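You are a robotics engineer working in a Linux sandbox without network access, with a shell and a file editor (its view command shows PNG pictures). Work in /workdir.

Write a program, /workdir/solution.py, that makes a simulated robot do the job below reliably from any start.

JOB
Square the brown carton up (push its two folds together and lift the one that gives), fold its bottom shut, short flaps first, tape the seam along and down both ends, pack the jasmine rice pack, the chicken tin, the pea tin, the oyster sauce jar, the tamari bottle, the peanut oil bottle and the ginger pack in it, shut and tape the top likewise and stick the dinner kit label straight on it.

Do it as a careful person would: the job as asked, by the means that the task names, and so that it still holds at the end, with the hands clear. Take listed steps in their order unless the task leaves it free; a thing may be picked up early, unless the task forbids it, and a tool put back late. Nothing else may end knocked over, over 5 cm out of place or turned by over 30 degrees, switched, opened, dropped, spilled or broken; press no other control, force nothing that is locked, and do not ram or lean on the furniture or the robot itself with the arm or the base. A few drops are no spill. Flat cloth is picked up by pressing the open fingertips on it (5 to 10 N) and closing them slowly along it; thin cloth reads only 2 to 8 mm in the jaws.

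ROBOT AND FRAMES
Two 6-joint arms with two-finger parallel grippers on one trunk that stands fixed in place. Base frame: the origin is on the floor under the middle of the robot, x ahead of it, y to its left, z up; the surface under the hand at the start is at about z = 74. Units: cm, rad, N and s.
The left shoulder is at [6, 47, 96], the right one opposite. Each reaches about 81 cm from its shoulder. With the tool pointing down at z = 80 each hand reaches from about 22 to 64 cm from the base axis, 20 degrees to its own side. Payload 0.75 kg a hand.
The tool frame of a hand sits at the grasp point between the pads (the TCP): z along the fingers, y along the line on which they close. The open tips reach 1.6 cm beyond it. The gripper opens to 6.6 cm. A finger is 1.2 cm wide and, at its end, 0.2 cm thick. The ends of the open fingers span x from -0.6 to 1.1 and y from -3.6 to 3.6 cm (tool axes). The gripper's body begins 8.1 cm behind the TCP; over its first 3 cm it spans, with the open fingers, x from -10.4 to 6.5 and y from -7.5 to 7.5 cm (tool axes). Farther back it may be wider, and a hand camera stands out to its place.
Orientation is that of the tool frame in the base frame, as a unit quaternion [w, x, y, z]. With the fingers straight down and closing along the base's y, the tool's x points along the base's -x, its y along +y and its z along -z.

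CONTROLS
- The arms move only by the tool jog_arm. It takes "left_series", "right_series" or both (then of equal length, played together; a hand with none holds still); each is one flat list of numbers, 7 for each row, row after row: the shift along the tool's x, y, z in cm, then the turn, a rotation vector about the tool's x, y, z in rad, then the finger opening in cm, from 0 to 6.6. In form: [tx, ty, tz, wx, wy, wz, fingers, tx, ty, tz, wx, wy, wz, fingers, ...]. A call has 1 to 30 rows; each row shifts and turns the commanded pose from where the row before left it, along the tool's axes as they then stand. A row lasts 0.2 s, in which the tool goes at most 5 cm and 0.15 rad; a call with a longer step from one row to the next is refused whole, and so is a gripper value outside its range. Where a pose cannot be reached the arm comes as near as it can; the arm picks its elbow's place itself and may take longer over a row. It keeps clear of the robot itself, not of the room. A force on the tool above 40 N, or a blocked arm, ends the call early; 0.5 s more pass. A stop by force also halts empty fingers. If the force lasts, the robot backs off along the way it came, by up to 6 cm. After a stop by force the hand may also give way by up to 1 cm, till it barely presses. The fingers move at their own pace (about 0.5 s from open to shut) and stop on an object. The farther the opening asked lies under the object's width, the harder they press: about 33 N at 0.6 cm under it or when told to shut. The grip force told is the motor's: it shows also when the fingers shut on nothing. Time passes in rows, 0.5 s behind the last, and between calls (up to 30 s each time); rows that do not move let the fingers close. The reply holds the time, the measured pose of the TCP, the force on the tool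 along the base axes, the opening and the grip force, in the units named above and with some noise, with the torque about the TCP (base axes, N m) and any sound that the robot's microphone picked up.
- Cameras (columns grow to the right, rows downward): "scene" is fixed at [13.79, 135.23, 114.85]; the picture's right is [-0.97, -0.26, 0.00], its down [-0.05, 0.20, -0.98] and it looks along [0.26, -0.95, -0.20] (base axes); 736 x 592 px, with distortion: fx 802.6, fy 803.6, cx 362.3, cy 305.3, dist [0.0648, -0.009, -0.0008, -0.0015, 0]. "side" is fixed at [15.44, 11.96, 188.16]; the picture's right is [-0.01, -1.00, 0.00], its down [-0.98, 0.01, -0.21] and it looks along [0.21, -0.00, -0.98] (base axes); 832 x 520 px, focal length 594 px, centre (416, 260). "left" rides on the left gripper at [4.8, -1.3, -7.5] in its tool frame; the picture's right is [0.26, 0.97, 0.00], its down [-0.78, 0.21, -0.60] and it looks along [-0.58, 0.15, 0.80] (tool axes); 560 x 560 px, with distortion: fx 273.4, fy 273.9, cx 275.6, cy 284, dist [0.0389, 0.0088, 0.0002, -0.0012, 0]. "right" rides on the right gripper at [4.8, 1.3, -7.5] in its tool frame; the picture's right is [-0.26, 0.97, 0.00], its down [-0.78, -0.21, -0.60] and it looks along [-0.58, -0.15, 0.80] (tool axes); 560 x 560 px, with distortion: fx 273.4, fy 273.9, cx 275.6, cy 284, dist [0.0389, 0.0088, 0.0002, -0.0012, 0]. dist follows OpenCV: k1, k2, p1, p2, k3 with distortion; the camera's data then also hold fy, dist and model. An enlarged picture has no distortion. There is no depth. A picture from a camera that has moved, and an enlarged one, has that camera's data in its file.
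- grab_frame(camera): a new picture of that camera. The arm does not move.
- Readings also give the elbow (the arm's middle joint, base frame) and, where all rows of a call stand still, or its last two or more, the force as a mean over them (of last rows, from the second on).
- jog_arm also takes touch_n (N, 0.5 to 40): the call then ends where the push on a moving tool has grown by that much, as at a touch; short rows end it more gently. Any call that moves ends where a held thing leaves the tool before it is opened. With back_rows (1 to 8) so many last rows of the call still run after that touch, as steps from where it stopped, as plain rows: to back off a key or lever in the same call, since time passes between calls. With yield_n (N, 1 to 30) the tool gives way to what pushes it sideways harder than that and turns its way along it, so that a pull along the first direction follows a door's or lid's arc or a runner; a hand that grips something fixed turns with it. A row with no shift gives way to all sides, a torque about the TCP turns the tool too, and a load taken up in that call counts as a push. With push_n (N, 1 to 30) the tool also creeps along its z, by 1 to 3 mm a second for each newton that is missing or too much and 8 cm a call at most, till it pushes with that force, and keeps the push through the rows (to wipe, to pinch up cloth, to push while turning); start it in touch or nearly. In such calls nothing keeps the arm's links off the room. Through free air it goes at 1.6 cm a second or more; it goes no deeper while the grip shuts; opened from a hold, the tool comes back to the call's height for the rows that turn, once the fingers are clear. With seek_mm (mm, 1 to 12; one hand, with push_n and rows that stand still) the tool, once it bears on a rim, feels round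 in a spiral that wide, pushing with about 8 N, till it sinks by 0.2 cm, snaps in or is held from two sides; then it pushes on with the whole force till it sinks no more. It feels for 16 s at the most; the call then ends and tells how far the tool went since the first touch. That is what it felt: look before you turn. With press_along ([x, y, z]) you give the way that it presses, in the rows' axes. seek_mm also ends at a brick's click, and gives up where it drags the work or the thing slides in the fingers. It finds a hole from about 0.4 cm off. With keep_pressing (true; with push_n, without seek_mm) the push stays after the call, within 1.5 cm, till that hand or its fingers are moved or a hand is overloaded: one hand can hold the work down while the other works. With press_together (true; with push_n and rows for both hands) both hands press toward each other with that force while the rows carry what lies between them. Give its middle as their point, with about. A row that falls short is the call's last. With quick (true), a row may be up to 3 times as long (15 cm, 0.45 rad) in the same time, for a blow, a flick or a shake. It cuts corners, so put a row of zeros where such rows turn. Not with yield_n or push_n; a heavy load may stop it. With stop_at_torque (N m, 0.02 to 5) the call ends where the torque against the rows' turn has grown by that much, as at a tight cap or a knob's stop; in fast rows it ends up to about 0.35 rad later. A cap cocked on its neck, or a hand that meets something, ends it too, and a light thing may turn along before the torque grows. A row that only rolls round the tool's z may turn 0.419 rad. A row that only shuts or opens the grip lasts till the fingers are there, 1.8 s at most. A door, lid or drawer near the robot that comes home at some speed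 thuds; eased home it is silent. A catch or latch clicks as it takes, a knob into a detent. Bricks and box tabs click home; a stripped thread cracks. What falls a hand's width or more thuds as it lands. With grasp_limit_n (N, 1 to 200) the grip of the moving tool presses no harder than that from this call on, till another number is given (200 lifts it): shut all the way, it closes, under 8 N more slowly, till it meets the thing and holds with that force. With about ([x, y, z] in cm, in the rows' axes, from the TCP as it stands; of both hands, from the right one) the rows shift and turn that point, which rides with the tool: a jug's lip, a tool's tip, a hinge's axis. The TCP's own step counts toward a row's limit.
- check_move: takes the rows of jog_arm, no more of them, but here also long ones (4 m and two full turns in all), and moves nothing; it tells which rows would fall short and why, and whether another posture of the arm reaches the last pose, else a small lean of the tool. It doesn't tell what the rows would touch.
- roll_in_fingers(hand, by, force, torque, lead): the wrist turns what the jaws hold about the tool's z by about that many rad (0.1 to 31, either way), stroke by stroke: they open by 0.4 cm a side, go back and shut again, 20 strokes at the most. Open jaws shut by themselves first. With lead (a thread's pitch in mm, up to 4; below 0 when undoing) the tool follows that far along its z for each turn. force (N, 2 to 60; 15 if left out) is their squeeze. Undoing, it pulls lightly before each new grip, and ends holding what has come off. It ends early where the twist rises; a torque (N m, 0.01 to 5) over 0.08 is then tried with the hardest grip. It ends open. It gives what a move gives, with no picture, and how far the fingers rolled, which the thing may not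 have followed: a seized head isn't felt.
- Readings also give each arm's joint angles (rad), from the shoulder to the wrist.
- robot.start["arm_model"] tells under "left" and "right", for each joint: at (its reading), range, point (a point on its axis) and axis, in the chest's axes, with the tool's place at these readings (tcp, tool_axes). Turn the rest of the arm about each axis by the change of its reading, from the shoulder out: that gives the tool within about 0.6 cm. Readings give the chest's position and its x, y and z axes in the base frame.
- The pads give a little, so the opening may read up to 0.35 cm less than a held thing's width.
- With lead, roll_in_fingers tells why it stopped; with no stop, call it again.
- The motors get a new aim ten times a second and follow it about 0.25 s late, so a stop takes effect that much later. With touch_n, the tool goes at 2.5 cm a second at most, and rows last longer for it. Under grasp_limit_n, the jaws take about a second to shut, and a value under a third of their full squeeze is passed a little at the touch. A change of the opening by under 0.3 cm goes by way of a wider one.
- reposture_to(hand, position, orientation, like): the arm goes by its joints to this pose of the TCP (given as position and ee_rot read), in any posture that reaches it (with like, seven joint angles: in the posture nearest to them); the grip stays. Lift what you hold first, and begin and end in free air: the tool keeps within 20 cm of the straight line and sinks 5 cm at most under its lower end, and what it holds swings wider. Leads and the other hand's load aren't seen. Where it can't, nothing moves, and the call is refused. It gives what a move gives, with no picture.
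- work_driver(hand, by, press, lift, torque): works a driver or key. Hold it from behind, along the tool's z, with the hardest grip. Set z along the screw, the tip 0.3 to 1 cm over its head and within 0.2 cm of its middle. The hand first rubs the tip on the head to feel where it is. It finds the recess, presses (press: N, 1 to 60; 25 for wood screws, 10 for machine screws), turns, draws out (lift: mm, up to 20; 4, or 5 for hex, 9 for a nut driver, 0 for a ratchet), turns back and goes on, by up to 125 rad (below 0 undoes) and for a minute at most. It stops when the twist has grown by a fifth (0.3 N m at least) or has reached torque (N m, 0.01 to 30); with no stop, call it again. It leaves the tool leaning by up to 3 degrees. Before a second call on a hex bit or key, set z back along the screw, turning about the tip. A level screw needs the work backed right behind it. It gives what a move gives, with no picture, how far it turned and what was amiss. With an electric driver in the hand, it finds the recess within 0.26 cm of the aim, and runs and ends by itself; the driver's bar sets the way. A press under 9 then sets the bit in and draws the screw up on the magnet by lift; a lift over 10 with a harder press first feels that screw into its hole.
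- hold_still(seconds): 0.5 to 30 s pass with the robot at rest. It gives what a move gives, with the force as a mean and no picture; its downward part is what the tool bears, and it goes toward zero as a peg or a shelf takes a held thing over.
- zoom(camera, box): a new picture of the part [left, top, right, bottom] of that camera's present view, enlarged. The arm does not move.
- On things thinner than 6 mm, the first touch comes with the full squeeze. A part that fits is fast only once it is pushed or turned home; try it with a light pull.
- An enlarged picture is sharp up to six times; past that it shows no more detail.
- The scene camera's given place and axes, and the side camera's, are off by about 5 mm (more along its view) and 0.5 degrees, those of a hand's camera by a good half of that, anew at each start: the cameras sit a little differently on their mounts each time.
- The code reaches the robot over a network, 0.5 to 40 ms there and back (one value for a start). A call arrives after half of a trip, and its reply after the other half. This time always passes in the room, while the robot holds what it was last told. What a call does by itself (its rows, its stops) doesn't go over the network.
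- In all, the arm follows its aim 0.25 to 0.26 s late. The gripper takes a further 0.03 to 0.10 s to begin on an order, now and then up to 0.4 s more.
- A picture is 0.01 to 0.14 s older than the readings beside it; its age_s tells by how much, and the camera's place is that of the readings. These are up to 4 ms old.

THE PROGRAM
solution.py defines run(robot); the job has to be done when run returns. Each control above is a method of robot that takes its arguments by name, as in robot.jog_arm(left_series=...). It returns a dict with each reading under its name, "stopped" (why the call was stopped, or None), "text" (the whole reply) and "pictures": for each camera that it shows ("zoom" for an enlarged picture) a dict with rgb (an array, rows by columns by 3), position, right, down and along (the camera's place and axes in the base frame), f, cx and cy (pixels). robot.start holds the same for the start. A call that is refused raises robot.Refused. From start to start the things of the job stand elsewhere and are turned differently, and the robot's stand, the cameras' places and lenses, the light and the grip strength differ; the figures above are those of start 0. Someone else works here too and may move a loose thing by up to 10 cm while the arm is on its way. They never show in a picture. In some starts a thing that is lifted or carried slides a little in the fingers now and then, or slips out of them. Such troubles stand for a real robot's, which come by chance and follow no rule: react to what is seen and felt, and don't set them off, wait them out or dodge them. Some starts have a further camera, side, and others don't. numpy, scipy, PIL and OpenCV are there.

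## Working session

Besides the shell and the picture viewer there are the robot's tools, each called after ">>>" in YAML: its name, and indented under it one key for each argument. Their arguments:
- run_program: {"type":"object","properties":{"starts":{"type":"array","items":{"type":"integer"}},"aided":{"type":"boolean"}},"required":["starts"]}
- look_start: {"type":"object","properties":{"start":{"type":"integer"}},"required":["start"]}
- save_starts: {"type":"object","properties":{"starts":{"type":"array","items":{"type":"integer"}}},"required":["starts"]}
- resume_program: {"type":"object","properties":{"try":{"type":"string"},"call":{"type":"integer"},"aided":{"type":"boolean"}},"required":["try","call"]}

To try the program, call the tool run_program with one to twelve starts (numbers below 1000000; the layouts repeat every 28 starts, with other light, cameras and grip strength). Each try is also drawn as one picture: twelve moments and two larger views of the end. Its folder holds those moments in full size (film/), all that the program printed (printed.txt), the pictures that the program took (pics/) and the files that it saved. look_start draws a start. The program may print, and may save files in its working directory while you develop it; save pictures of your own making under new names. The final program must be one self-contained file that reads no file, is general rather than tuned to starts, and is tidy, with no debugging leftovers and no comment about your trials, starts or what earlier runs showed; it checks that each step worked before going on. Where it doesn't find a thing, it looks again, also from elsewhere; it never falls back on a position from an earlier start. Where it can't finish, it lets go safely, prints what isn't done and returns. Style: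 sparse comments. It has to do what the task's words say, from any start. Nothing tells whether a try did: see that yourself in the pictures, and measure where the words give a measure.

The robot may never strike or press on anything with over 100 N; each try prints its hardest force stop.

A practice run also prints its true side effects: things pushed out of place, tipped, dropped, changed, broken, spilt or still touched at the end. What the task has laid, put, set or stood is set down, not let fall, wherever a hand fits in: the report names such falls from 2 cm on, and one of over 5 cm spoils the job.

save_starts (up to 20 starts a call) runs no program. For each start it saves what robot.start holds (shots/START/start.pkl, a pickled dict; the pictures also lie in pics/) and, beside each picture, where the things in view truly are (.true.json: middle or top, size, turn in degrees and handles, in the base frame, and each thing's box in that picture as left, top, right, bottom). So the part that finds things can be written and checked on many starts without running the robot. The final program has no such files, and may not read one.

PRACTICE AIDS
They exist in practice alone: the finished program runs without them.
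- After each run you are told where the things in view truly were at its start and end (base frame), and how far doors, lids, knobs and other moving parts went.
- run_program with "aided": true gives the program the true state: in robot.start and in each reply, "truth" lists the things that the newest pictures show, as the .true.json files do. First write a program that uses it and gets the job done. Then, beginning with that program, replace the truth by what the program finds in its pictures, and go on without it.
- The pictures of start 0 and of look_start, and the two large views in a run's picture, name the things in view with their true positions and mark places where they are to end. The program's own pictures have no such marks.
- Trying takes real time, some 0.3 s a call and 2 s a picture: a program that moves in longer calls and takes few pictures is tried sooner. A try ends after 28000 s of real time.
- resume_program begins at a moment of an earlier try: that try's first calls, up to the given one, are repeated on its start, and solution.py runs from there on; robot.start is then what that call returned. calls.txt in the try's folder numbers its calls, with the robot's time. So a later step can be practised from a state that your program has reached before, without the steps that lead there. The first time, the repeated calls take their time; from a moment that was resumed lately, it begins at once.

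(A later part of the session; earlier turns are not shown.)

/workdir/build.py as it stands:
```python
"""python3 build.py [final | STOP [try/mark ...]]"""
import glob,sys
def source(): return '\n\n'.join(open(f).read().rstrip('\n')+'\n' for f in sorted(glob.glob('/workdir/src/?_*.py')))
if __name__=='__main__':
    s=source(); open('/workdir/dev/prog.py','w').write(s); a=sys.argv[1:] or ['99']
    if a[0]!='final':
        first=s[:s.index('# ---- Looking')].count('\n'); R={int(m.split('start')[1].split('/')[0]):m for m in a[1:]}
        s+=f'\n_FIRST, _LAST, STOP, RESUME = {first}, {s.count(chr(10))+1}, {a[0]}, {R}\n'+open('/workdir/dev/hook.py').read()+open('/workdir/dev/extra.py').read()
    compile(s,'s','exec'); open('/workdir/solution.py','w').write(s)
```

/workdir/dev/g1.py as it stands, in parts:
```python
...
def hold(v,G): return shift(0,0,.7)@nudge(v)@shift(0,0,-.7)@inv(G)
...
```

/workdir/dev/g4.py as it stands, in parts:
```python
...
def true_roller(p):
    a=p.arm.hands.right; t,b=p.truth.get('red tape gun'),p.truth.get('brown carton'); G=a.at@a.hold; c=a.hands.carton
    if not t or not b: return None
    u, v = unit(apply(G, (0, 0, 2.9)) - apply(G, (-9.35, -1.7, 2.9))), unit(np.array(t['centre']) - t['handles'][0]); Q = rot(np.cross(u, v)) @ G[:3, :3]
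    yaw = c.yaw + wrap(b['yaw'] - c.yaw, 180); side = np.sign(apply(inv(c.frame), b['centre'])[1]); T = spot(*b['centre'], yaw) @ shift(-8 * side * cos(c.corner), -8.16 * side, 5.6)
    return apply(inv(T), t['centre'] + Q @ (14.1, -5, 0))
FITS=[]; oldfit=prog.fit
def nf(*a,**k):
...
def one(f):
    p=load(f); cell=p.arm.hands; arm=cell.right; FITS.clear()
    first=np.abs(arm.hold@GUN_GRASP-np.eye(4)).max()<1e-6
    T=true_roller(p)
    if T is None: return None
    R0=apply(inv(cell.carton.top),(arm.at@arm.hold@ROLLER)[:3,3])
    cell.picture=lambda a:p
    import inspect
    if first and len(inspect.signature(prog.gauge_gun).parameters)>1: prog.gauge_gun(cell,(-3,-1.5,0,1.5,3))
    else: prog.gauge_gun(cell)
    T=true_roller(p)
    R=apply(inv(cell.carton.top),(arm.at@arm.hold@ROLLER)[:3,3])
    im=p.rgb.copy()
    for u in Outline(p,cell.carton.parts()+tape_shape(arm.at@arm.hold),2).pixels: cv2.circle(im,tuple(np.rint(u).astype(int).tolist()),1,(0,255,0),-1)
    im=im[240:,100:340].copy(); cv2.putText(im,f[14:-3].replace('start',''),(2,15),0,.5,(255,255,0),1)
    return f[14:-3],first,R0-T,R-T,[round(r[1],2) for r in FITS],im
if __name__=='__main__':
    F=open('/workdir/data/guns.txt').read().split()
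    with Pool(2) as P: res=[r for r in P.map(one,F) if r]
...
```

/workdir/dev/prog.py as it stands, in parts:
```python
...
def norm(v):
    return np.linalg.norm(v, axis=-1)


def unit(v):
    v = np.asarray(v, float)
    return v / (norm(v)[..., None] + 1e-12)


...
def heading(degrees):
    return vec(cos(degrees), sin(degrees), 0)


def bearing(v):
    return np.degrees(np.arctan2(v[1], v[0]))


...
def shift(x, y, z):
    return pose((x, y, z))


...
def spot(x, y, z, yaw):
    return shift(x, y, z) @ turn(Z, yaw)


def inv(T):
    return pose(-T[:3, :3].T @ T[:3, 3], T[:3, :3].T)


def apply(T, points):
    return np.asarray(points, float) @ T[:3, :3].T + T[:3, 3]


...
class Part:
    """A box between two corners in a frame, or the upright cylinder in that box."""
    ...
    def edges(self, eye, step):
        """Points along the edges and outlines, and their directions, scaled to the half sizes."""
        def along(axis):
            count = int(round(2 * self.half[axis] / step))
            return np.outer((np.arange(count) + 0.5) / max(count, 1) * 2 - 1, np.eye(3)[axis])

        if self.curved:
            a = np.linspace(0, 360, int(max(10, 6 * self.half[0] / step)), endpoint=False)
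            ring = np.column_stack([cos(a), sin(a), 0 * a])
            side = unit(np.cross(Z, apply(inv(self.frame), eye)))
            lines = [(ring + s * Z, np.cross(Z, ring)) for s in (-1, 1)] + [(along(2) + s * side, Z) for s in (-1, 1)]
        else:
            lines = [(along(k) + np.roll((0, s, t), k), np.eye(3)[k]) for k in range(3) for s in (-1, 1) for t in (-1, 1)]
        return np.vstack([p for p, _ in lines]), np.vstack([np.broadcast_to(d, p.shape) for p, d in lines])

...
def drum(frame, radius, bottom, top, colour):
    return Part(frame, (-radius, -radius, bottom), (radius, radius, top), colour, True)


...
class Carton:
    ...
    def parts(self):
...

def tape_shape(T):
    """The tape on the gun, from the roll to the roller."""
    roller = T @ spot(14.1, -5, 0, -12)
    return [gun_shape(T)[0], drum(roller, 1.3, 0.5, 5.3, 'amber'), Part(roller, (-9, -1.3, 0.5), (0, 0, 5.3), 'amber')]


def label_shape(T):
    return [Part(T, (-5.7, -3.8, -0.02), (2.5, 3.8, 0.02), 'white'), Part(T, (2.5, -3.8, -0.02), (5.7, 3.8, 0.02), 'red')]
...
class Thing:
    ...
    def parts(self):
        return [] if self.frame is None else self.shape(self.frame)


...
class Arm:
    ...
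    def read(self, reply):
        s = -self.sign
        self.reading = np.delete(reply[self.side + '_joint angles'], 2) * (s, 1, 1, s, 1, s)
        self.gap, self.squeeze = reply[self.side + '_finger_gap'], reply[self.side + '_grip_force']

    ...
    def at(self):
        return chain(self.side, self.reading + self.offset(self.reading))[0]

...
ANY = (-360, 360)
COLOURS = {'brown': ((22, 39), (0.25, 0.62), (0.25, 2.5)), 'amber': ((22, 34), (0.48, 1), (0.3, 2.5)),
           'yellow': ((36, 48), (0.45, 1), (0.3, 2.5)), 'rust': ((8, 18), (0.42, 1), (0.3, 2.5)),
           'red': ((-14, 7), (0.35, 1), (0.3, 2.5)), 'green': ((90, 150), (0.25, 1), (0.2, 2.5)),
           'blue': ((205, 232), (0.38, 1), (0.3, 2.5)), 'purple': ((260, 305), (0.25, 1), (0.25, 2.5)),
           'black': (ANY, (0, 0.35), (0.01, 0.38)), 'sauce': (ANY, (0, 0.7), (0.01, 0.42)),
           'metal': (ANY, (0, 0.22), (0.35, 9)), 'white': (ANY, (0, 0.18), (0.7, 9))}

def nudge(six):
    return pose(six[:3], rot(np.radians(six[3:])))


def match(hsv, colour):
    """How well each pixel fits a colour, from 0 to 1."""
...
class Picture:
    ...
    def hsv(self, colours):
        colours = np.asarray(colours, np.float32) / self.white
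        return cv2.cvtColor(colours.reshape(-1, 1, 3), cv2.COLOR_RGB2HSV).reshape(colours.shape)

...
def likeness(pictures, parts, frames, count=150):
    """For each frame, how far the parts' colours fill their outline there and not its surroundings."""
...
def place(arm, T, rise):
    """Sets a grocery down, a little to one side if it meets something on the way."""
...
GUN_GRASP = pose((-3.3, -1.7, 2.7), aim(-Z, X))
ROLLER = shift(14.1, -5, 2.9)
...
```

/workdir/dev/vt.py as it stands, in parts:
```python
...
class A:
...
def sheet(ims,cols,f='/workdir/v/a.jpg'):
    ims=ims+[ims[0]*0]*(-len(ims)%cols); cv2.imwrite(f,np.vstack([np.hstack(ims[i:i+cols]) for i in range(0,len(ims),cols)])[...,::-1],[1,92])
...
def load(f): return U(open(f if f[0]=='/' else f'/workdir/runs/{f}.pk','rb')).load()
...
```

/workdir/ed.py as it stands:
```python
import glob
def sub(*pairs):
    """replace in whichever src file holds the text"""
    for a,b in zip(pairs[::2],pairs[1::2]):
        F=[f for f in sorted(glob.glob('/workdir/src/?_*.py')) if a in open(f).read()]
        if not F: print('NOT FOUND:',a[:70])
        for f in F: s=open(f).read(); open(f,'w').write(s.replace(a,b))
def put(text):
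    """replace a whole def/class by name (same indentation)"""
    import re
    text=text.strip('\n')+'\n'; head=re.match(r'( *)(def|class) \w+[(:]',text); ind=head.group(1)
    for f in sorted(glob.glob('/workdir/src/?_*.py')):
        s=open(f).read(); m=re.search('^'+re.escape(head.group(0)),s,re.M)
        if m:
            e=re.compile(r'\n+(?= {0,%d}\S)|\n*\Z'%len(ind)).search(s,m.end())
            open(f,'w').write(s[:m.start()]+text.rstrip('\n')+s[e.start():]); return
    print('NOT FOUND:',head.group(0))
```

```bash
cd /workdir && PYTHONPATH=. python3 - <<'E'
from ed import *
sub("""            side = unit(np.cross(Z, apply(inv(self.frame), eye)))
            lines = [(ring + s * Z, np.cross(Z, ring)) for s in (-1, 1)] + [(along(2) + s * side, Z) for s in (-1, 1)]""",
"""            toward = apply(inv(self.frame), eye)
            grazing = np.degrees(np.arccos(self.half[0] / max(self.half[0], norm(toward[:2]))))
            lines = [(ring + s * Z, np.cross(Z, ring)) for s in (-1, 1)]
            lines += [(along(2) + heading(bearing(toward) + s * grazing), Z) for s in (-1, 1)]""")
E
cd dev && sed -i 's/\[round(r\[1\],2) for r in FITS\]/np.array([r[1] for r in FITS])/' g4.py && time python3 g4.py
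```

```text
224 [ 0.03 -0.21  0.08] [0.58 0.23 0.63] >1: 20 >1.5: 14 sup [0.27 0.37 0.57 0.84]
074_start11/p0216 False [-3.7  -1.71  5.26] [-3.69 -0.84  5.24] [0.38]
074_start11/p0213 True [-1.61 -2.37  1.27] [-1.4  -1.18  4.15] [0.44 0.43 0.41 0.38 0.4 ]
078_start28/p0268 False [-2.3  -1.48  2.46] [-2.32 -1.08  2.31] [0.4]
078_start28/p0254 True [ 0.05 -1.09  0.46] [ 0.76 -0.81  2.31] [0.43 0.41 0.41 0.4  0.35]
078_start54/p0241 True [-0.34 -1.76  0.38] [ 0.28 -0.87  2.25] [0.41 0.32 0.36 0.36 0.3 ]
078_start33/p0267 True [-0.11 -2.41  0.09] [ 0.42 -1.44  2.22] [0.43 0.32 0.38 0.37 0.28]
076_start32/p0523 True [ 0.32 -0.66  0.25] [ 0.05 -0.6   2.21] [0.42 0.44 0.43 0.4  0.34]
078_start28/p0257 False [ 0.62 -0.73  2.38] [ 0.74 -0.51  2.2 ] [0.37]
074_start13/p0284 True [ 2.11 -2.52 -0.  ] [ 2.13 -0.33 -0.24] [0.4  0.44 0.49 0.47 0.45]
078_start39/p0522 False [ 1.27 -0.5   2.47] [ 1.65 -0.28  2.12] [0.44]
078_start39/p0503 False [1.42 0.06 2.28] [ 1.86 -0.15  2.04] [0.49]
078_start54/p0255 False [ 0.3  -2.04  2.37] [ 0.45 -0.96  1.97] [0.27]
074_start13/p0287 False [ 1.9  -0.17 -0.1 ] [ 1.86 -0.11 -0.11] [0.48]
074_start13/p0298 False [ 1.76  0.11 -0.06] [1.85 0.02 0.47] [0.44]
078_start54/p0244 False [ 0.19 -0.7   2.18] [ 0.82 -0.37  1.43] [0.43]
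076_start36/p0524 True [ 0.04 -1.4   0.28] [ 1.19 -0.42  1.39] [0.39 0.43 0.41 0.42 0.43]
078_start48/p0253 False [-1.07 -0.55  0.28] [-1.28 -0.48  0.17] [0.41]
078_start48/p0242 False [-0.9  -0.78  0.05] [-1.18 -0.7   0.29] [0.43]
076_start34/p0253 False [-1.02 -0.6   0.16] [-1.16 -0.35  0.26] [0.44]
078_start39/p0229 False [-1.17 -0.43  0.1 ] [-1.12 -0.3   0.01] [0.45]
078_start54/p0342 False [-1.01 -0.21  0.32] [-0.99 -0.4   0.38] [0.29]
real	0m43.368s
user	1m22.715s
sys	0m0.238s
```

View /workdir/v/a.jpg

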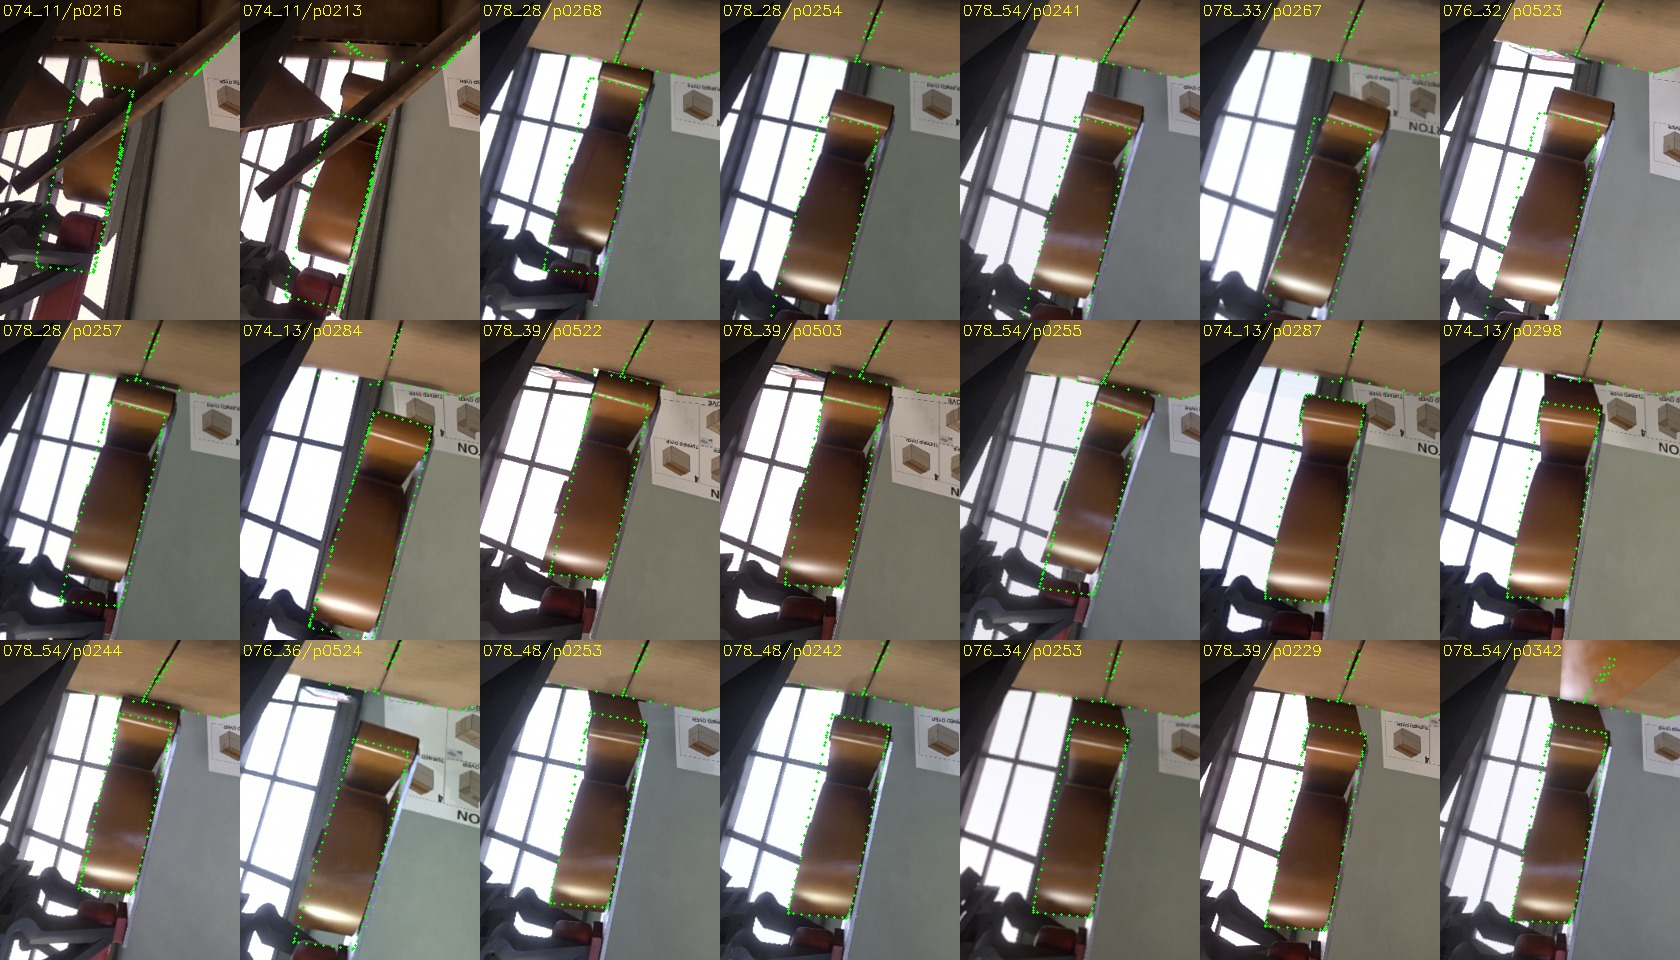

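```bash
cd /workdir/dev && cat > g5.py <<'E'
from vt import *
F=open('/workdir/data/guns.txt').read().split()
ims=[]
prog.COLOURS['tape']=((4,38),(0.38,1),(0.05,2.5))
for f in ['078_start28/p0254','078_start54/p0241','078_start33/p0267','076_start32/p0523','078_start39/p0522','076_start36/p0524','078_start54/p0342']+F[3::33]:
    p=load(f); h=p.hsv(cv2.blur(p.rgb,(3,3)))
    print(f,p.white)
    ims.append(np.vstack([p.rgb[240:,100:340]]+[np.repeat((255*match(h,c))[240:,100:340,None].astype(np.uint8),3,2) for c in('amber','tape')]))
sheet([cv2.resize(i,None,fx=.55,fy=.55,interpolation=cv2.INTER_AREA) for i in ims],14)
E
python3 g5.py
```

```text
078_start28/p0254 [169.69 169.83 167.43]
078_start54/p0241 [175.09 174.68 179.95]
078_start33/p0267 [161.74 162.3  160.79]
076_start32/p0523 [193.87 191.91 193.56]
078_start39/p0522 [171.58 163.82 155.59]
076_start36/p0524 [173.58 182.2  178.26]
078_start54/p0342 [174.57 173.03 178.87]
/workdir/runs/073_start17/p0241.pk [166.2  162.83 151.5 ]
/workdir/runs/074_start13/p0284.pk [189.98 187.42 181.28]
/workdir/runs/074_start19/p0608.pk [189.1  176.61 170.61]
/workdir/runs/076_start28/p0350.pk [157.77 156.1  154.37]
/workdir/runs/076_start36/p0238.pk [138.91 146.65 143.2 ]
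/workdir/runs/078_start33/p0566.pk [170.34 169.73 167.9 ]
/workdir/runs/078_start49/p0530.pk [152.82 163.99 172.14]
```

View /workdir/v/a.jpg

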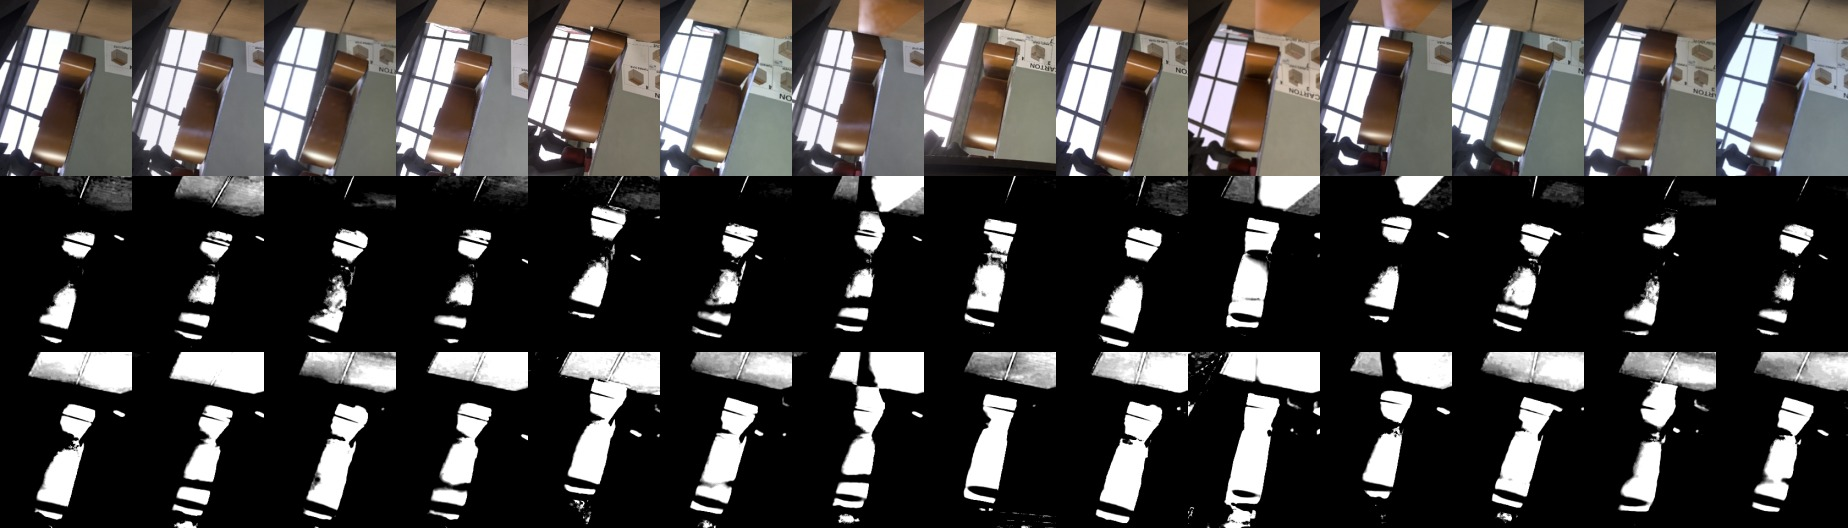

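```bash
cd /workdir && PYTHONPATH=. python3 - <<'E'
from ed import *
put('''
def tape_shape(T):
    """The tape on the gun, from the roll to the roller."""
    roller = T @ spot(14.1, -5, 0, -12)
    return [drum(T @ shift(4.15, 1.1, 0), 5.25, 0.5, 5.3, 'tape'), drum(roller, 1.3, 0.5, 5.3, 'tape'),
            Part(roller, (-9, -1.3, 0.5), (0, 0, 5.3), 'tape')]
''')
sub("""           'metal': (ANY, (0, 0.22), (0.35, 9)), 'white': (ANY, (0, 0.18), (0.7, 9))}""",
"""           'metal': (ANY, (0, 0.22), (0.35, 9)), 'white': (ANY, (0, 0.18), (0.7, 9)),
           'tape': ((-10, 38), (0.22, 1), (0.05, 2.5))}""")
E
cd dev && sed -i "s/^FITS=\[\]; oldfit/if len(sys.argv)>1: prog.COLOURS['tape']=eval(sys.argv[1])\nFITS=[]; oldfit/" g4.py && for c in "((4,38),(.38,1),(.05,2.5))" "((-30,40),(.15,1),(.05,2.5))"; do python3 g4.py "$c" | head -12; done; python3 g4.py
```

```text
224 [ 0.06 -0.19  0.08] [0.54 0.19 0.53] >1: 16 >1.5: 10 sup [0.35 0.45 0.72 0.91]
074_start11/p0216 False [-3.7  -1.69  5.26] [-3.59 -0.75  5.32] [0.43]
074_start13/p0284 True [ 2.1  -2.43  0.01] [ 2.39 -0.16 -0.33] [0.62 0.64 0.72 0.73 0.56]
078_start28/p0268 False [-2.3  -1.47  2.46] [-2.29 -1.04  2.28] [0.44]
078_start39/p0500 True [-0.05 -1.5   0.03] [ 0.79 -0.3   2.25] [0.73 0.72 0.72 0.71 0.55]
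074_start13/p0287 False [ 1.9  -0.19 -0.1 ] [ 2.13 -0.05 -0.18] [0.58]
078_start54/p0244 False [ 0.19 -0.57  2.19] [ 0.22 -0.11  2.12] [0.47]
074_start13/p0298 False [ 1.76  0.11 -0.06] [2.09 0.12 0.37] [0.53]
078_start39/p0522 False [ 1.27 -0.56  2.47] [2.05 0.05 2.09] [0.58]
078_start54/p0255 False [ 0.31 -2.26  2.33] [ 0.39 -0.68  1.66] [0.35]
074_start14/p0334 True [ 0.27 -1.6   0.8 ] [ 1.5  -0.53  1.4 ] [0.37 0.39 0.34 0.31 0.32]
078_start39/p0503 False [1.42 0.11 2.28] [1.43 0.   1.27] [0.56]
224 [-0.1  -0.2   0.07] [0.51 0.17 0.43] >1: 15 >1.5: 7 sup [0.53 0.65 0.8  0.93]
074_start11/p0216 False [-3.71 -1.89  5.24] [-3.25 -1.33  4.83] [0.55]
074_start13/p0284 True [ 2.11 -2.47  0.01] [ 2.38 -0.24 -0.24] [0.84 0.83 0.89 0.76 0.8 ]
074_start13/p0287 False [ 1.9  -0.16 -0.1 ] [ 2.23 -0.03 -0.16] [0.75]
074_start13/p0298 False [ 1.76  0.17 -0.06] [ 2.16  0.21 -0.03] [0.69]
078_start28/p0268 False [-2.3  -1.64  2.45] [-0.99 -0.52  2.13] [0.53]
074_start19/p0540 False [-0.83 -0.52  0.21] [-1.99 -0.31  0.25] [0.79]
078_start54/p0255 False [ 0.31 -2.09  2.36] [-0.27 -0.52  1.56] [0.83]
078_start39/p0522 False [ 1.27 -0.57  2.46] [ 0.22 -0.23  1.39] [0.73]
078_start49/p0241 True [ 0.19 -1.77  0.14] [-0.23 -0.06 -1.38] [0.51 0.65 0.65 0.65 0.66]
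074_start19/p0686 False [-0.55  0.07  0.11] [-1.29 -0.1   0.22] [0.69]
078_start54/p0244 False [ 0.19 -0.61  2.18] [-0.26 -0.1   1.21] [0.77]
224 [-0.01 -0.18  0.07] [0.51 0.19 0.4 ] >1: 14 >1.5: 6 sup [0.48 0.61 0.79 0.94]
074_start11/p0216 False [-3.72 -1.9   5.24] [-3.63 -1.5   4.27] [0.55]
074_start13/p0284 True [ 2.1  -2.44  0.01] [ 2.41 -0.19 -0.25] [0.8  0.79 0.87 0.75 0.72]
074_start13/p0287 False [ 1.9  -0.18 -0.1 ] [ 2.24 -0.03 -0.2 ] [0.68]
074_start13/p0298 False [ 1.76  0.13 -0.06] [2.09 0.13 0.31] [0.64]
078_start28/p0268 False [-2.3  -1.57  2.45] [-1.12 -0.6   2.08] [0.48]
074_start19/p0540 False [-0.83 -0.49  0.21] [-1.94 -0.27  0.26] [0.73]
078_start54/p0255 False [ 0.31 -2.09  2.36] [-0.12 -0.49  1.46] [0.77]
078_start39/p0522 False [ 1.27 -0.56  2.47] [ 0.32 -0.24  1.4 ] [0.66]
078_start49/p0241 True [ 0.19 -1.78  0.14] [-0.16 -0.07 -1.39] [0.37 0.53 0.52 0.49 0.57]
078_start54/p0244 False [ 0.19 -0.6   2.18] [-0.19 -0.09  1.23] [0.73]
076_start44/p0381 True [-0.25 -1.54  0.21] [-0.51 -0.48  1.2 ] [0.63 0.83 0.8  0.81 0.82]
078_start33/p0566 False [ 0.65 -0.28  0.17] [ 1.14 -0.07  0.54] [0.62]
074_start24/p0518 False [-0.37 -0.38  0.26] [-1.06 -0.19 -0.05] [0.73]
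078_start33/p0577 False [ 0.59 -0.18  0.39] [ 1.05 -0.12  0.56] [0.59]
078_start28/p0257 False [ 0.62 -0.82  2.37] [ 0.55 -0.27  0.95] [0.6]
078_start39/p0503 False [ 1.42 -0.04  2.28] [ 0.9  -0.02  0.94] [0.69]
074_start19/p0697 False [-0.47 -0.08  0.05] [-0.9  -0.3   0.18] [0.64]
078_start33/p0555 False [ 0.26 -0.09  0.18] [ 0.89 -0.06 -0.01] [0.64]
076_start28/p0253 True [-0.14 -1.47  0.29] [-0.77 -0.22  0.02] [0.64 0.73 0.73 0.77 0.65]
074_start11/p0213 True [-1.61 -2.5   1.26] [-0.76 -0.56  0.27] [0.67 0.68 0.73 0.73 0.64]
074_start1/p0303 False [-0.15 -0.16  0.49] [-0.6  -0.29  0.74] [0.81]
```

View /workdir/v/a.jpg

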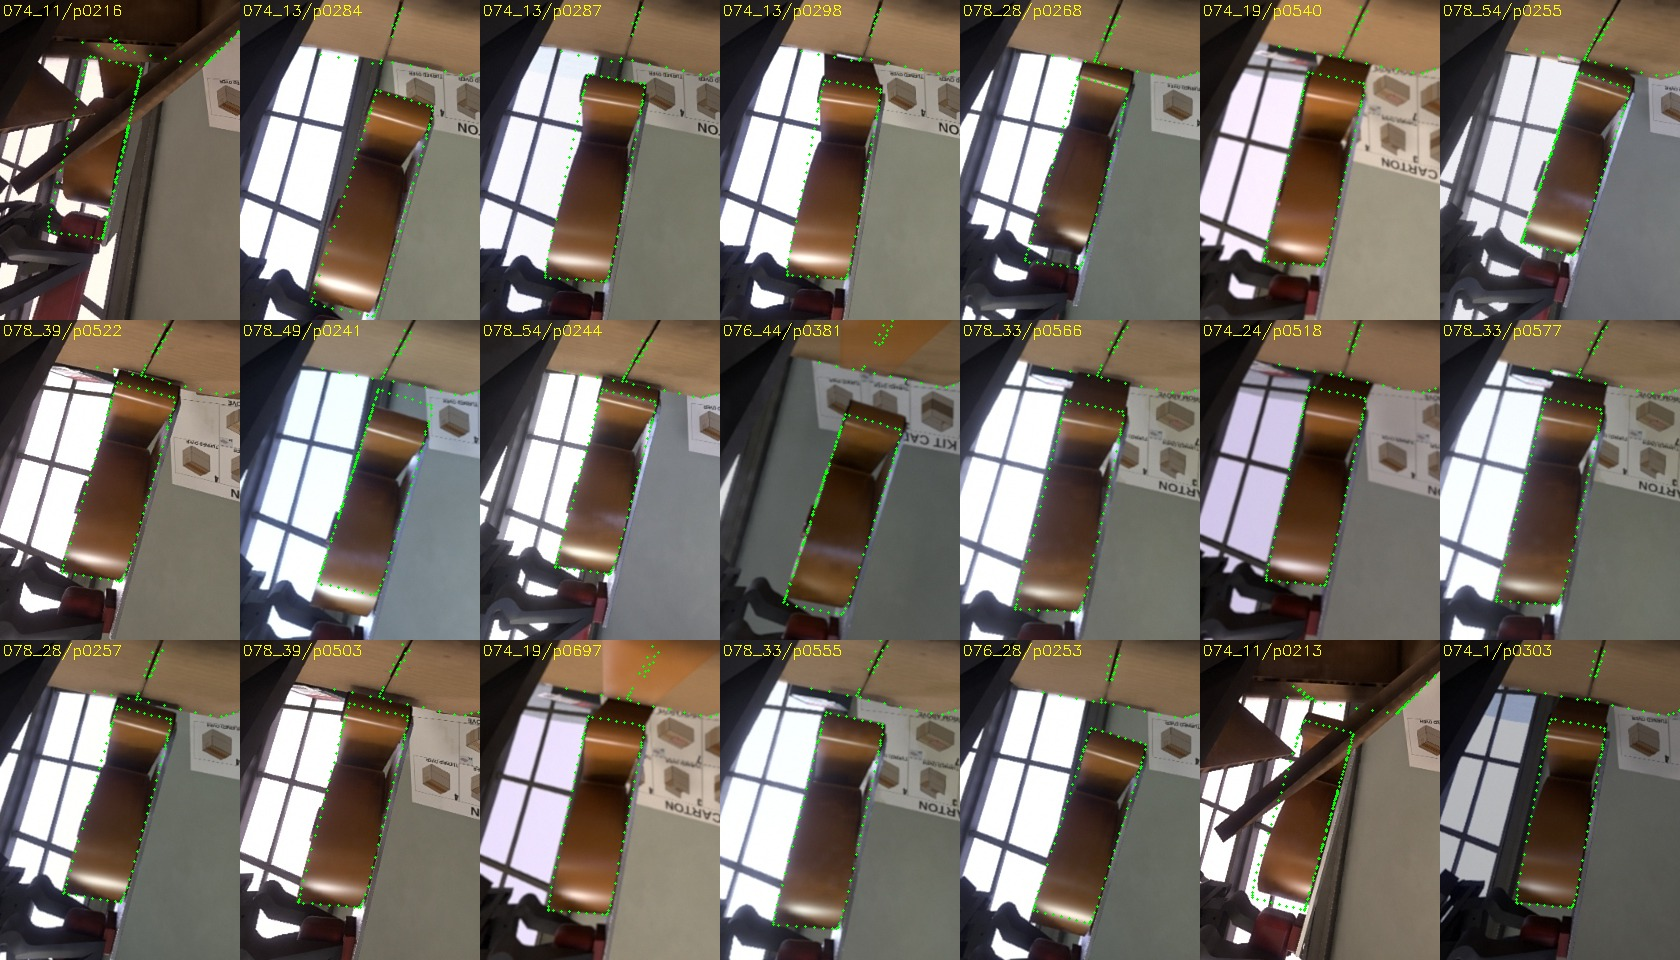

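```bash
cd /workdir/dev && cat > g6.py <<'E'
from g4 import *
def two(f):
    p=load(f); cell=p.arm.hands; arm=cell.right
    if not np.abs(arm.hold@GUN_GRASP-np.eye(4)).max()<1e-6 or true_roller(p) is None or '074_start11' in f: return None
    p.hiding,place=[],p.place; T=true_roller(p); out=[]
    R0=apply(inv(cell.carton.top),(arm.at@arm.hold@ROLLER)[:3,3])
    G=lambda v: arm.at@nudge(v[:6])@arm.hold
    for slid in np.arange(-4.5,4.6,.75):
        v,s,n=oldfit([p],lambda v: cell.carton.parts()+tape_shape(G(v)),slid*np.eye(12)[0],(0.7,0.7,0.7,3,5,4,0.5,0.5,0.5,2,2,2),(24,12,6,3,1.5),lambda _,v: place@nudge(v[6:]))
        p.place=place@nudge(v[6:])
        l=likeness([p],tape_shape(np.eye(4)),[G(v)],1500)[0]
        out.append([slid,s,l,*(apply(inv(cell.carton.top),(G(v)@ROLLER)[:3,3])-T),*v])
    return f,R0-T,np.array(out)
if __name__=='__main__':
    F=open('/workdir/data/guns.txt').read().split()
    with Pool(2) as P: res=[r for r in P.map(two,F) if r]
    pickle.dump(res,open('/workdir/data/g6.pk','wb'))
E
time python3 g6.py; cat > g7.py <<'E'
import pickle,numpy as np
np.set_printoptions(precision=2,suppress=True,linewidth=200)
res=pickle.load(open('/workdir/data/g6.pk','rb')); A=np.array([r[2] for r in res]); R0=np.array([r[1] for r in res])
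print(len(A),'prior err',R0.mean(0),R0.std(0),np.sort(R0[:,2]))
print('v mean',A[:,6,6:].mean(0),'\nsd',A[:,6,6:].std(0))
for k,n in ((1,'sup'),(2,'like'),(5,'z')): print(n,A[:,:,k].mean(0))
print('P(|z|<.7)',(np.abs(A[:,:,5])<.7).mean(0))
for a,b,c in ((1,0,0),(1,0,.02),(1,0,.04),(0,1,0),(0,1,.01),(1,1,0),(1,1,.02),(1,2,.02),(1,2,.04),(1,3,.03)):
    o=[]
    for centre in (2,3,4,5,6,7,8,9,10):
        idx=np.array([i for i in centre+np.arange(-4,5,2) if 0<=i<13]); S=a*A[:,idx,1]+b*A[:,idx,2]-c*np.abs(idx-centre)*.75
        z=A[np.arange(len(A)),idx[S.argmax(1)],5]; o.append(int((np.abs(z)>.9).sum()))
    print(a,b,c,o)
E
python3 g7.py
```

```text
68 prior err [-0.02 -1.39  0.25] [0.33 0.54 0.3 ] [-0.42 -0.38 -0.37 -0.31 -0.28 -0.28 -0.28 -0.17 -0.12 -0.04 -0.01  0.01  0.03  0.04  0.06  0.07  0.09  0.1   0.11  0.12  0.13  0.13  0.14  0.15  0.15  0.17  0.18  0.19  0.19  0.21  0.21  0.21  0.22
  0.24  0.25  0.27  0.28  0.28  0.3   0.3   0.31  0.33  0.34  0.35  0.35  0.36  0.38  0.39  0.39  0.4   0.4   0.4   0.43  0.44  0.44  0.45  0.46  0.47  0.49  0.57  0.65  0.67  0.7   0.76  0.81  0.82
  0.84  1.08]
v mean [ 0.18  0.41 -0.1   0.14 -4.66 -1.82 -0.02  0.28  0.13  0.36 -0.14 -0.1 ] 
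sd [0.28 0.17 0.32 0.85 1.27 0.98 0.15 0.11 0.1  0.27 0.51 0.36]
sup [0.72 0.7  0.68 0.7  0.76 0.8  0.8  0.8  0.79 0.75 0.68 0.6  0.59]
like [0.59 0.61 0.62 0.64 0.67 0.69 0.69 0.69 0.69 0.68 0.65 0.55 0.52]
z [ 5.24  4.21  2.83  1.78  0.72  0.09  0.04  0.01 -0.08 -0.47 -1.5  -2.9  -3.66]
P(|z|<.7) [0.   0.   0.   0.   0.51 1.   1.   1.   0.94 0.63 0.06 0.   0.  ]
1 0 0 [4, 2, 2, 2, 2, 1, 2, 0, 1]
1 0 0.02 [10, 4, 4, 0, 0, 0, 1, 0, 1]
1 0 0.04 [20, 15, 8, 0, 0, 0, 1, 2, 6]
0 1 0 [1, 0, 2, 2, 2, 2, 2, 2, 2]
0 1 0.01 [4, 4, 3, 0, 0, 0, 3, 11, 8]
1 1 0 [1, 0, 0, 0, 1, 0, 1, 0, 1]
1 1 0.02 [2, 1, 2, 0, 0, 0, 1, 0, 1]
1 2 0.02 [2, 0, 1, 0, 0, 0, 1, 0, 1]
1 2 0.04 [2, 2, 2, 0, 0, 0, 0, 0, 3]
1 3 0.03 [1, 0, 1, 0, 0, 0, 0, 0, 2]
real	1m17.247s
user	2m22.154s
sys	0m1.204s
```

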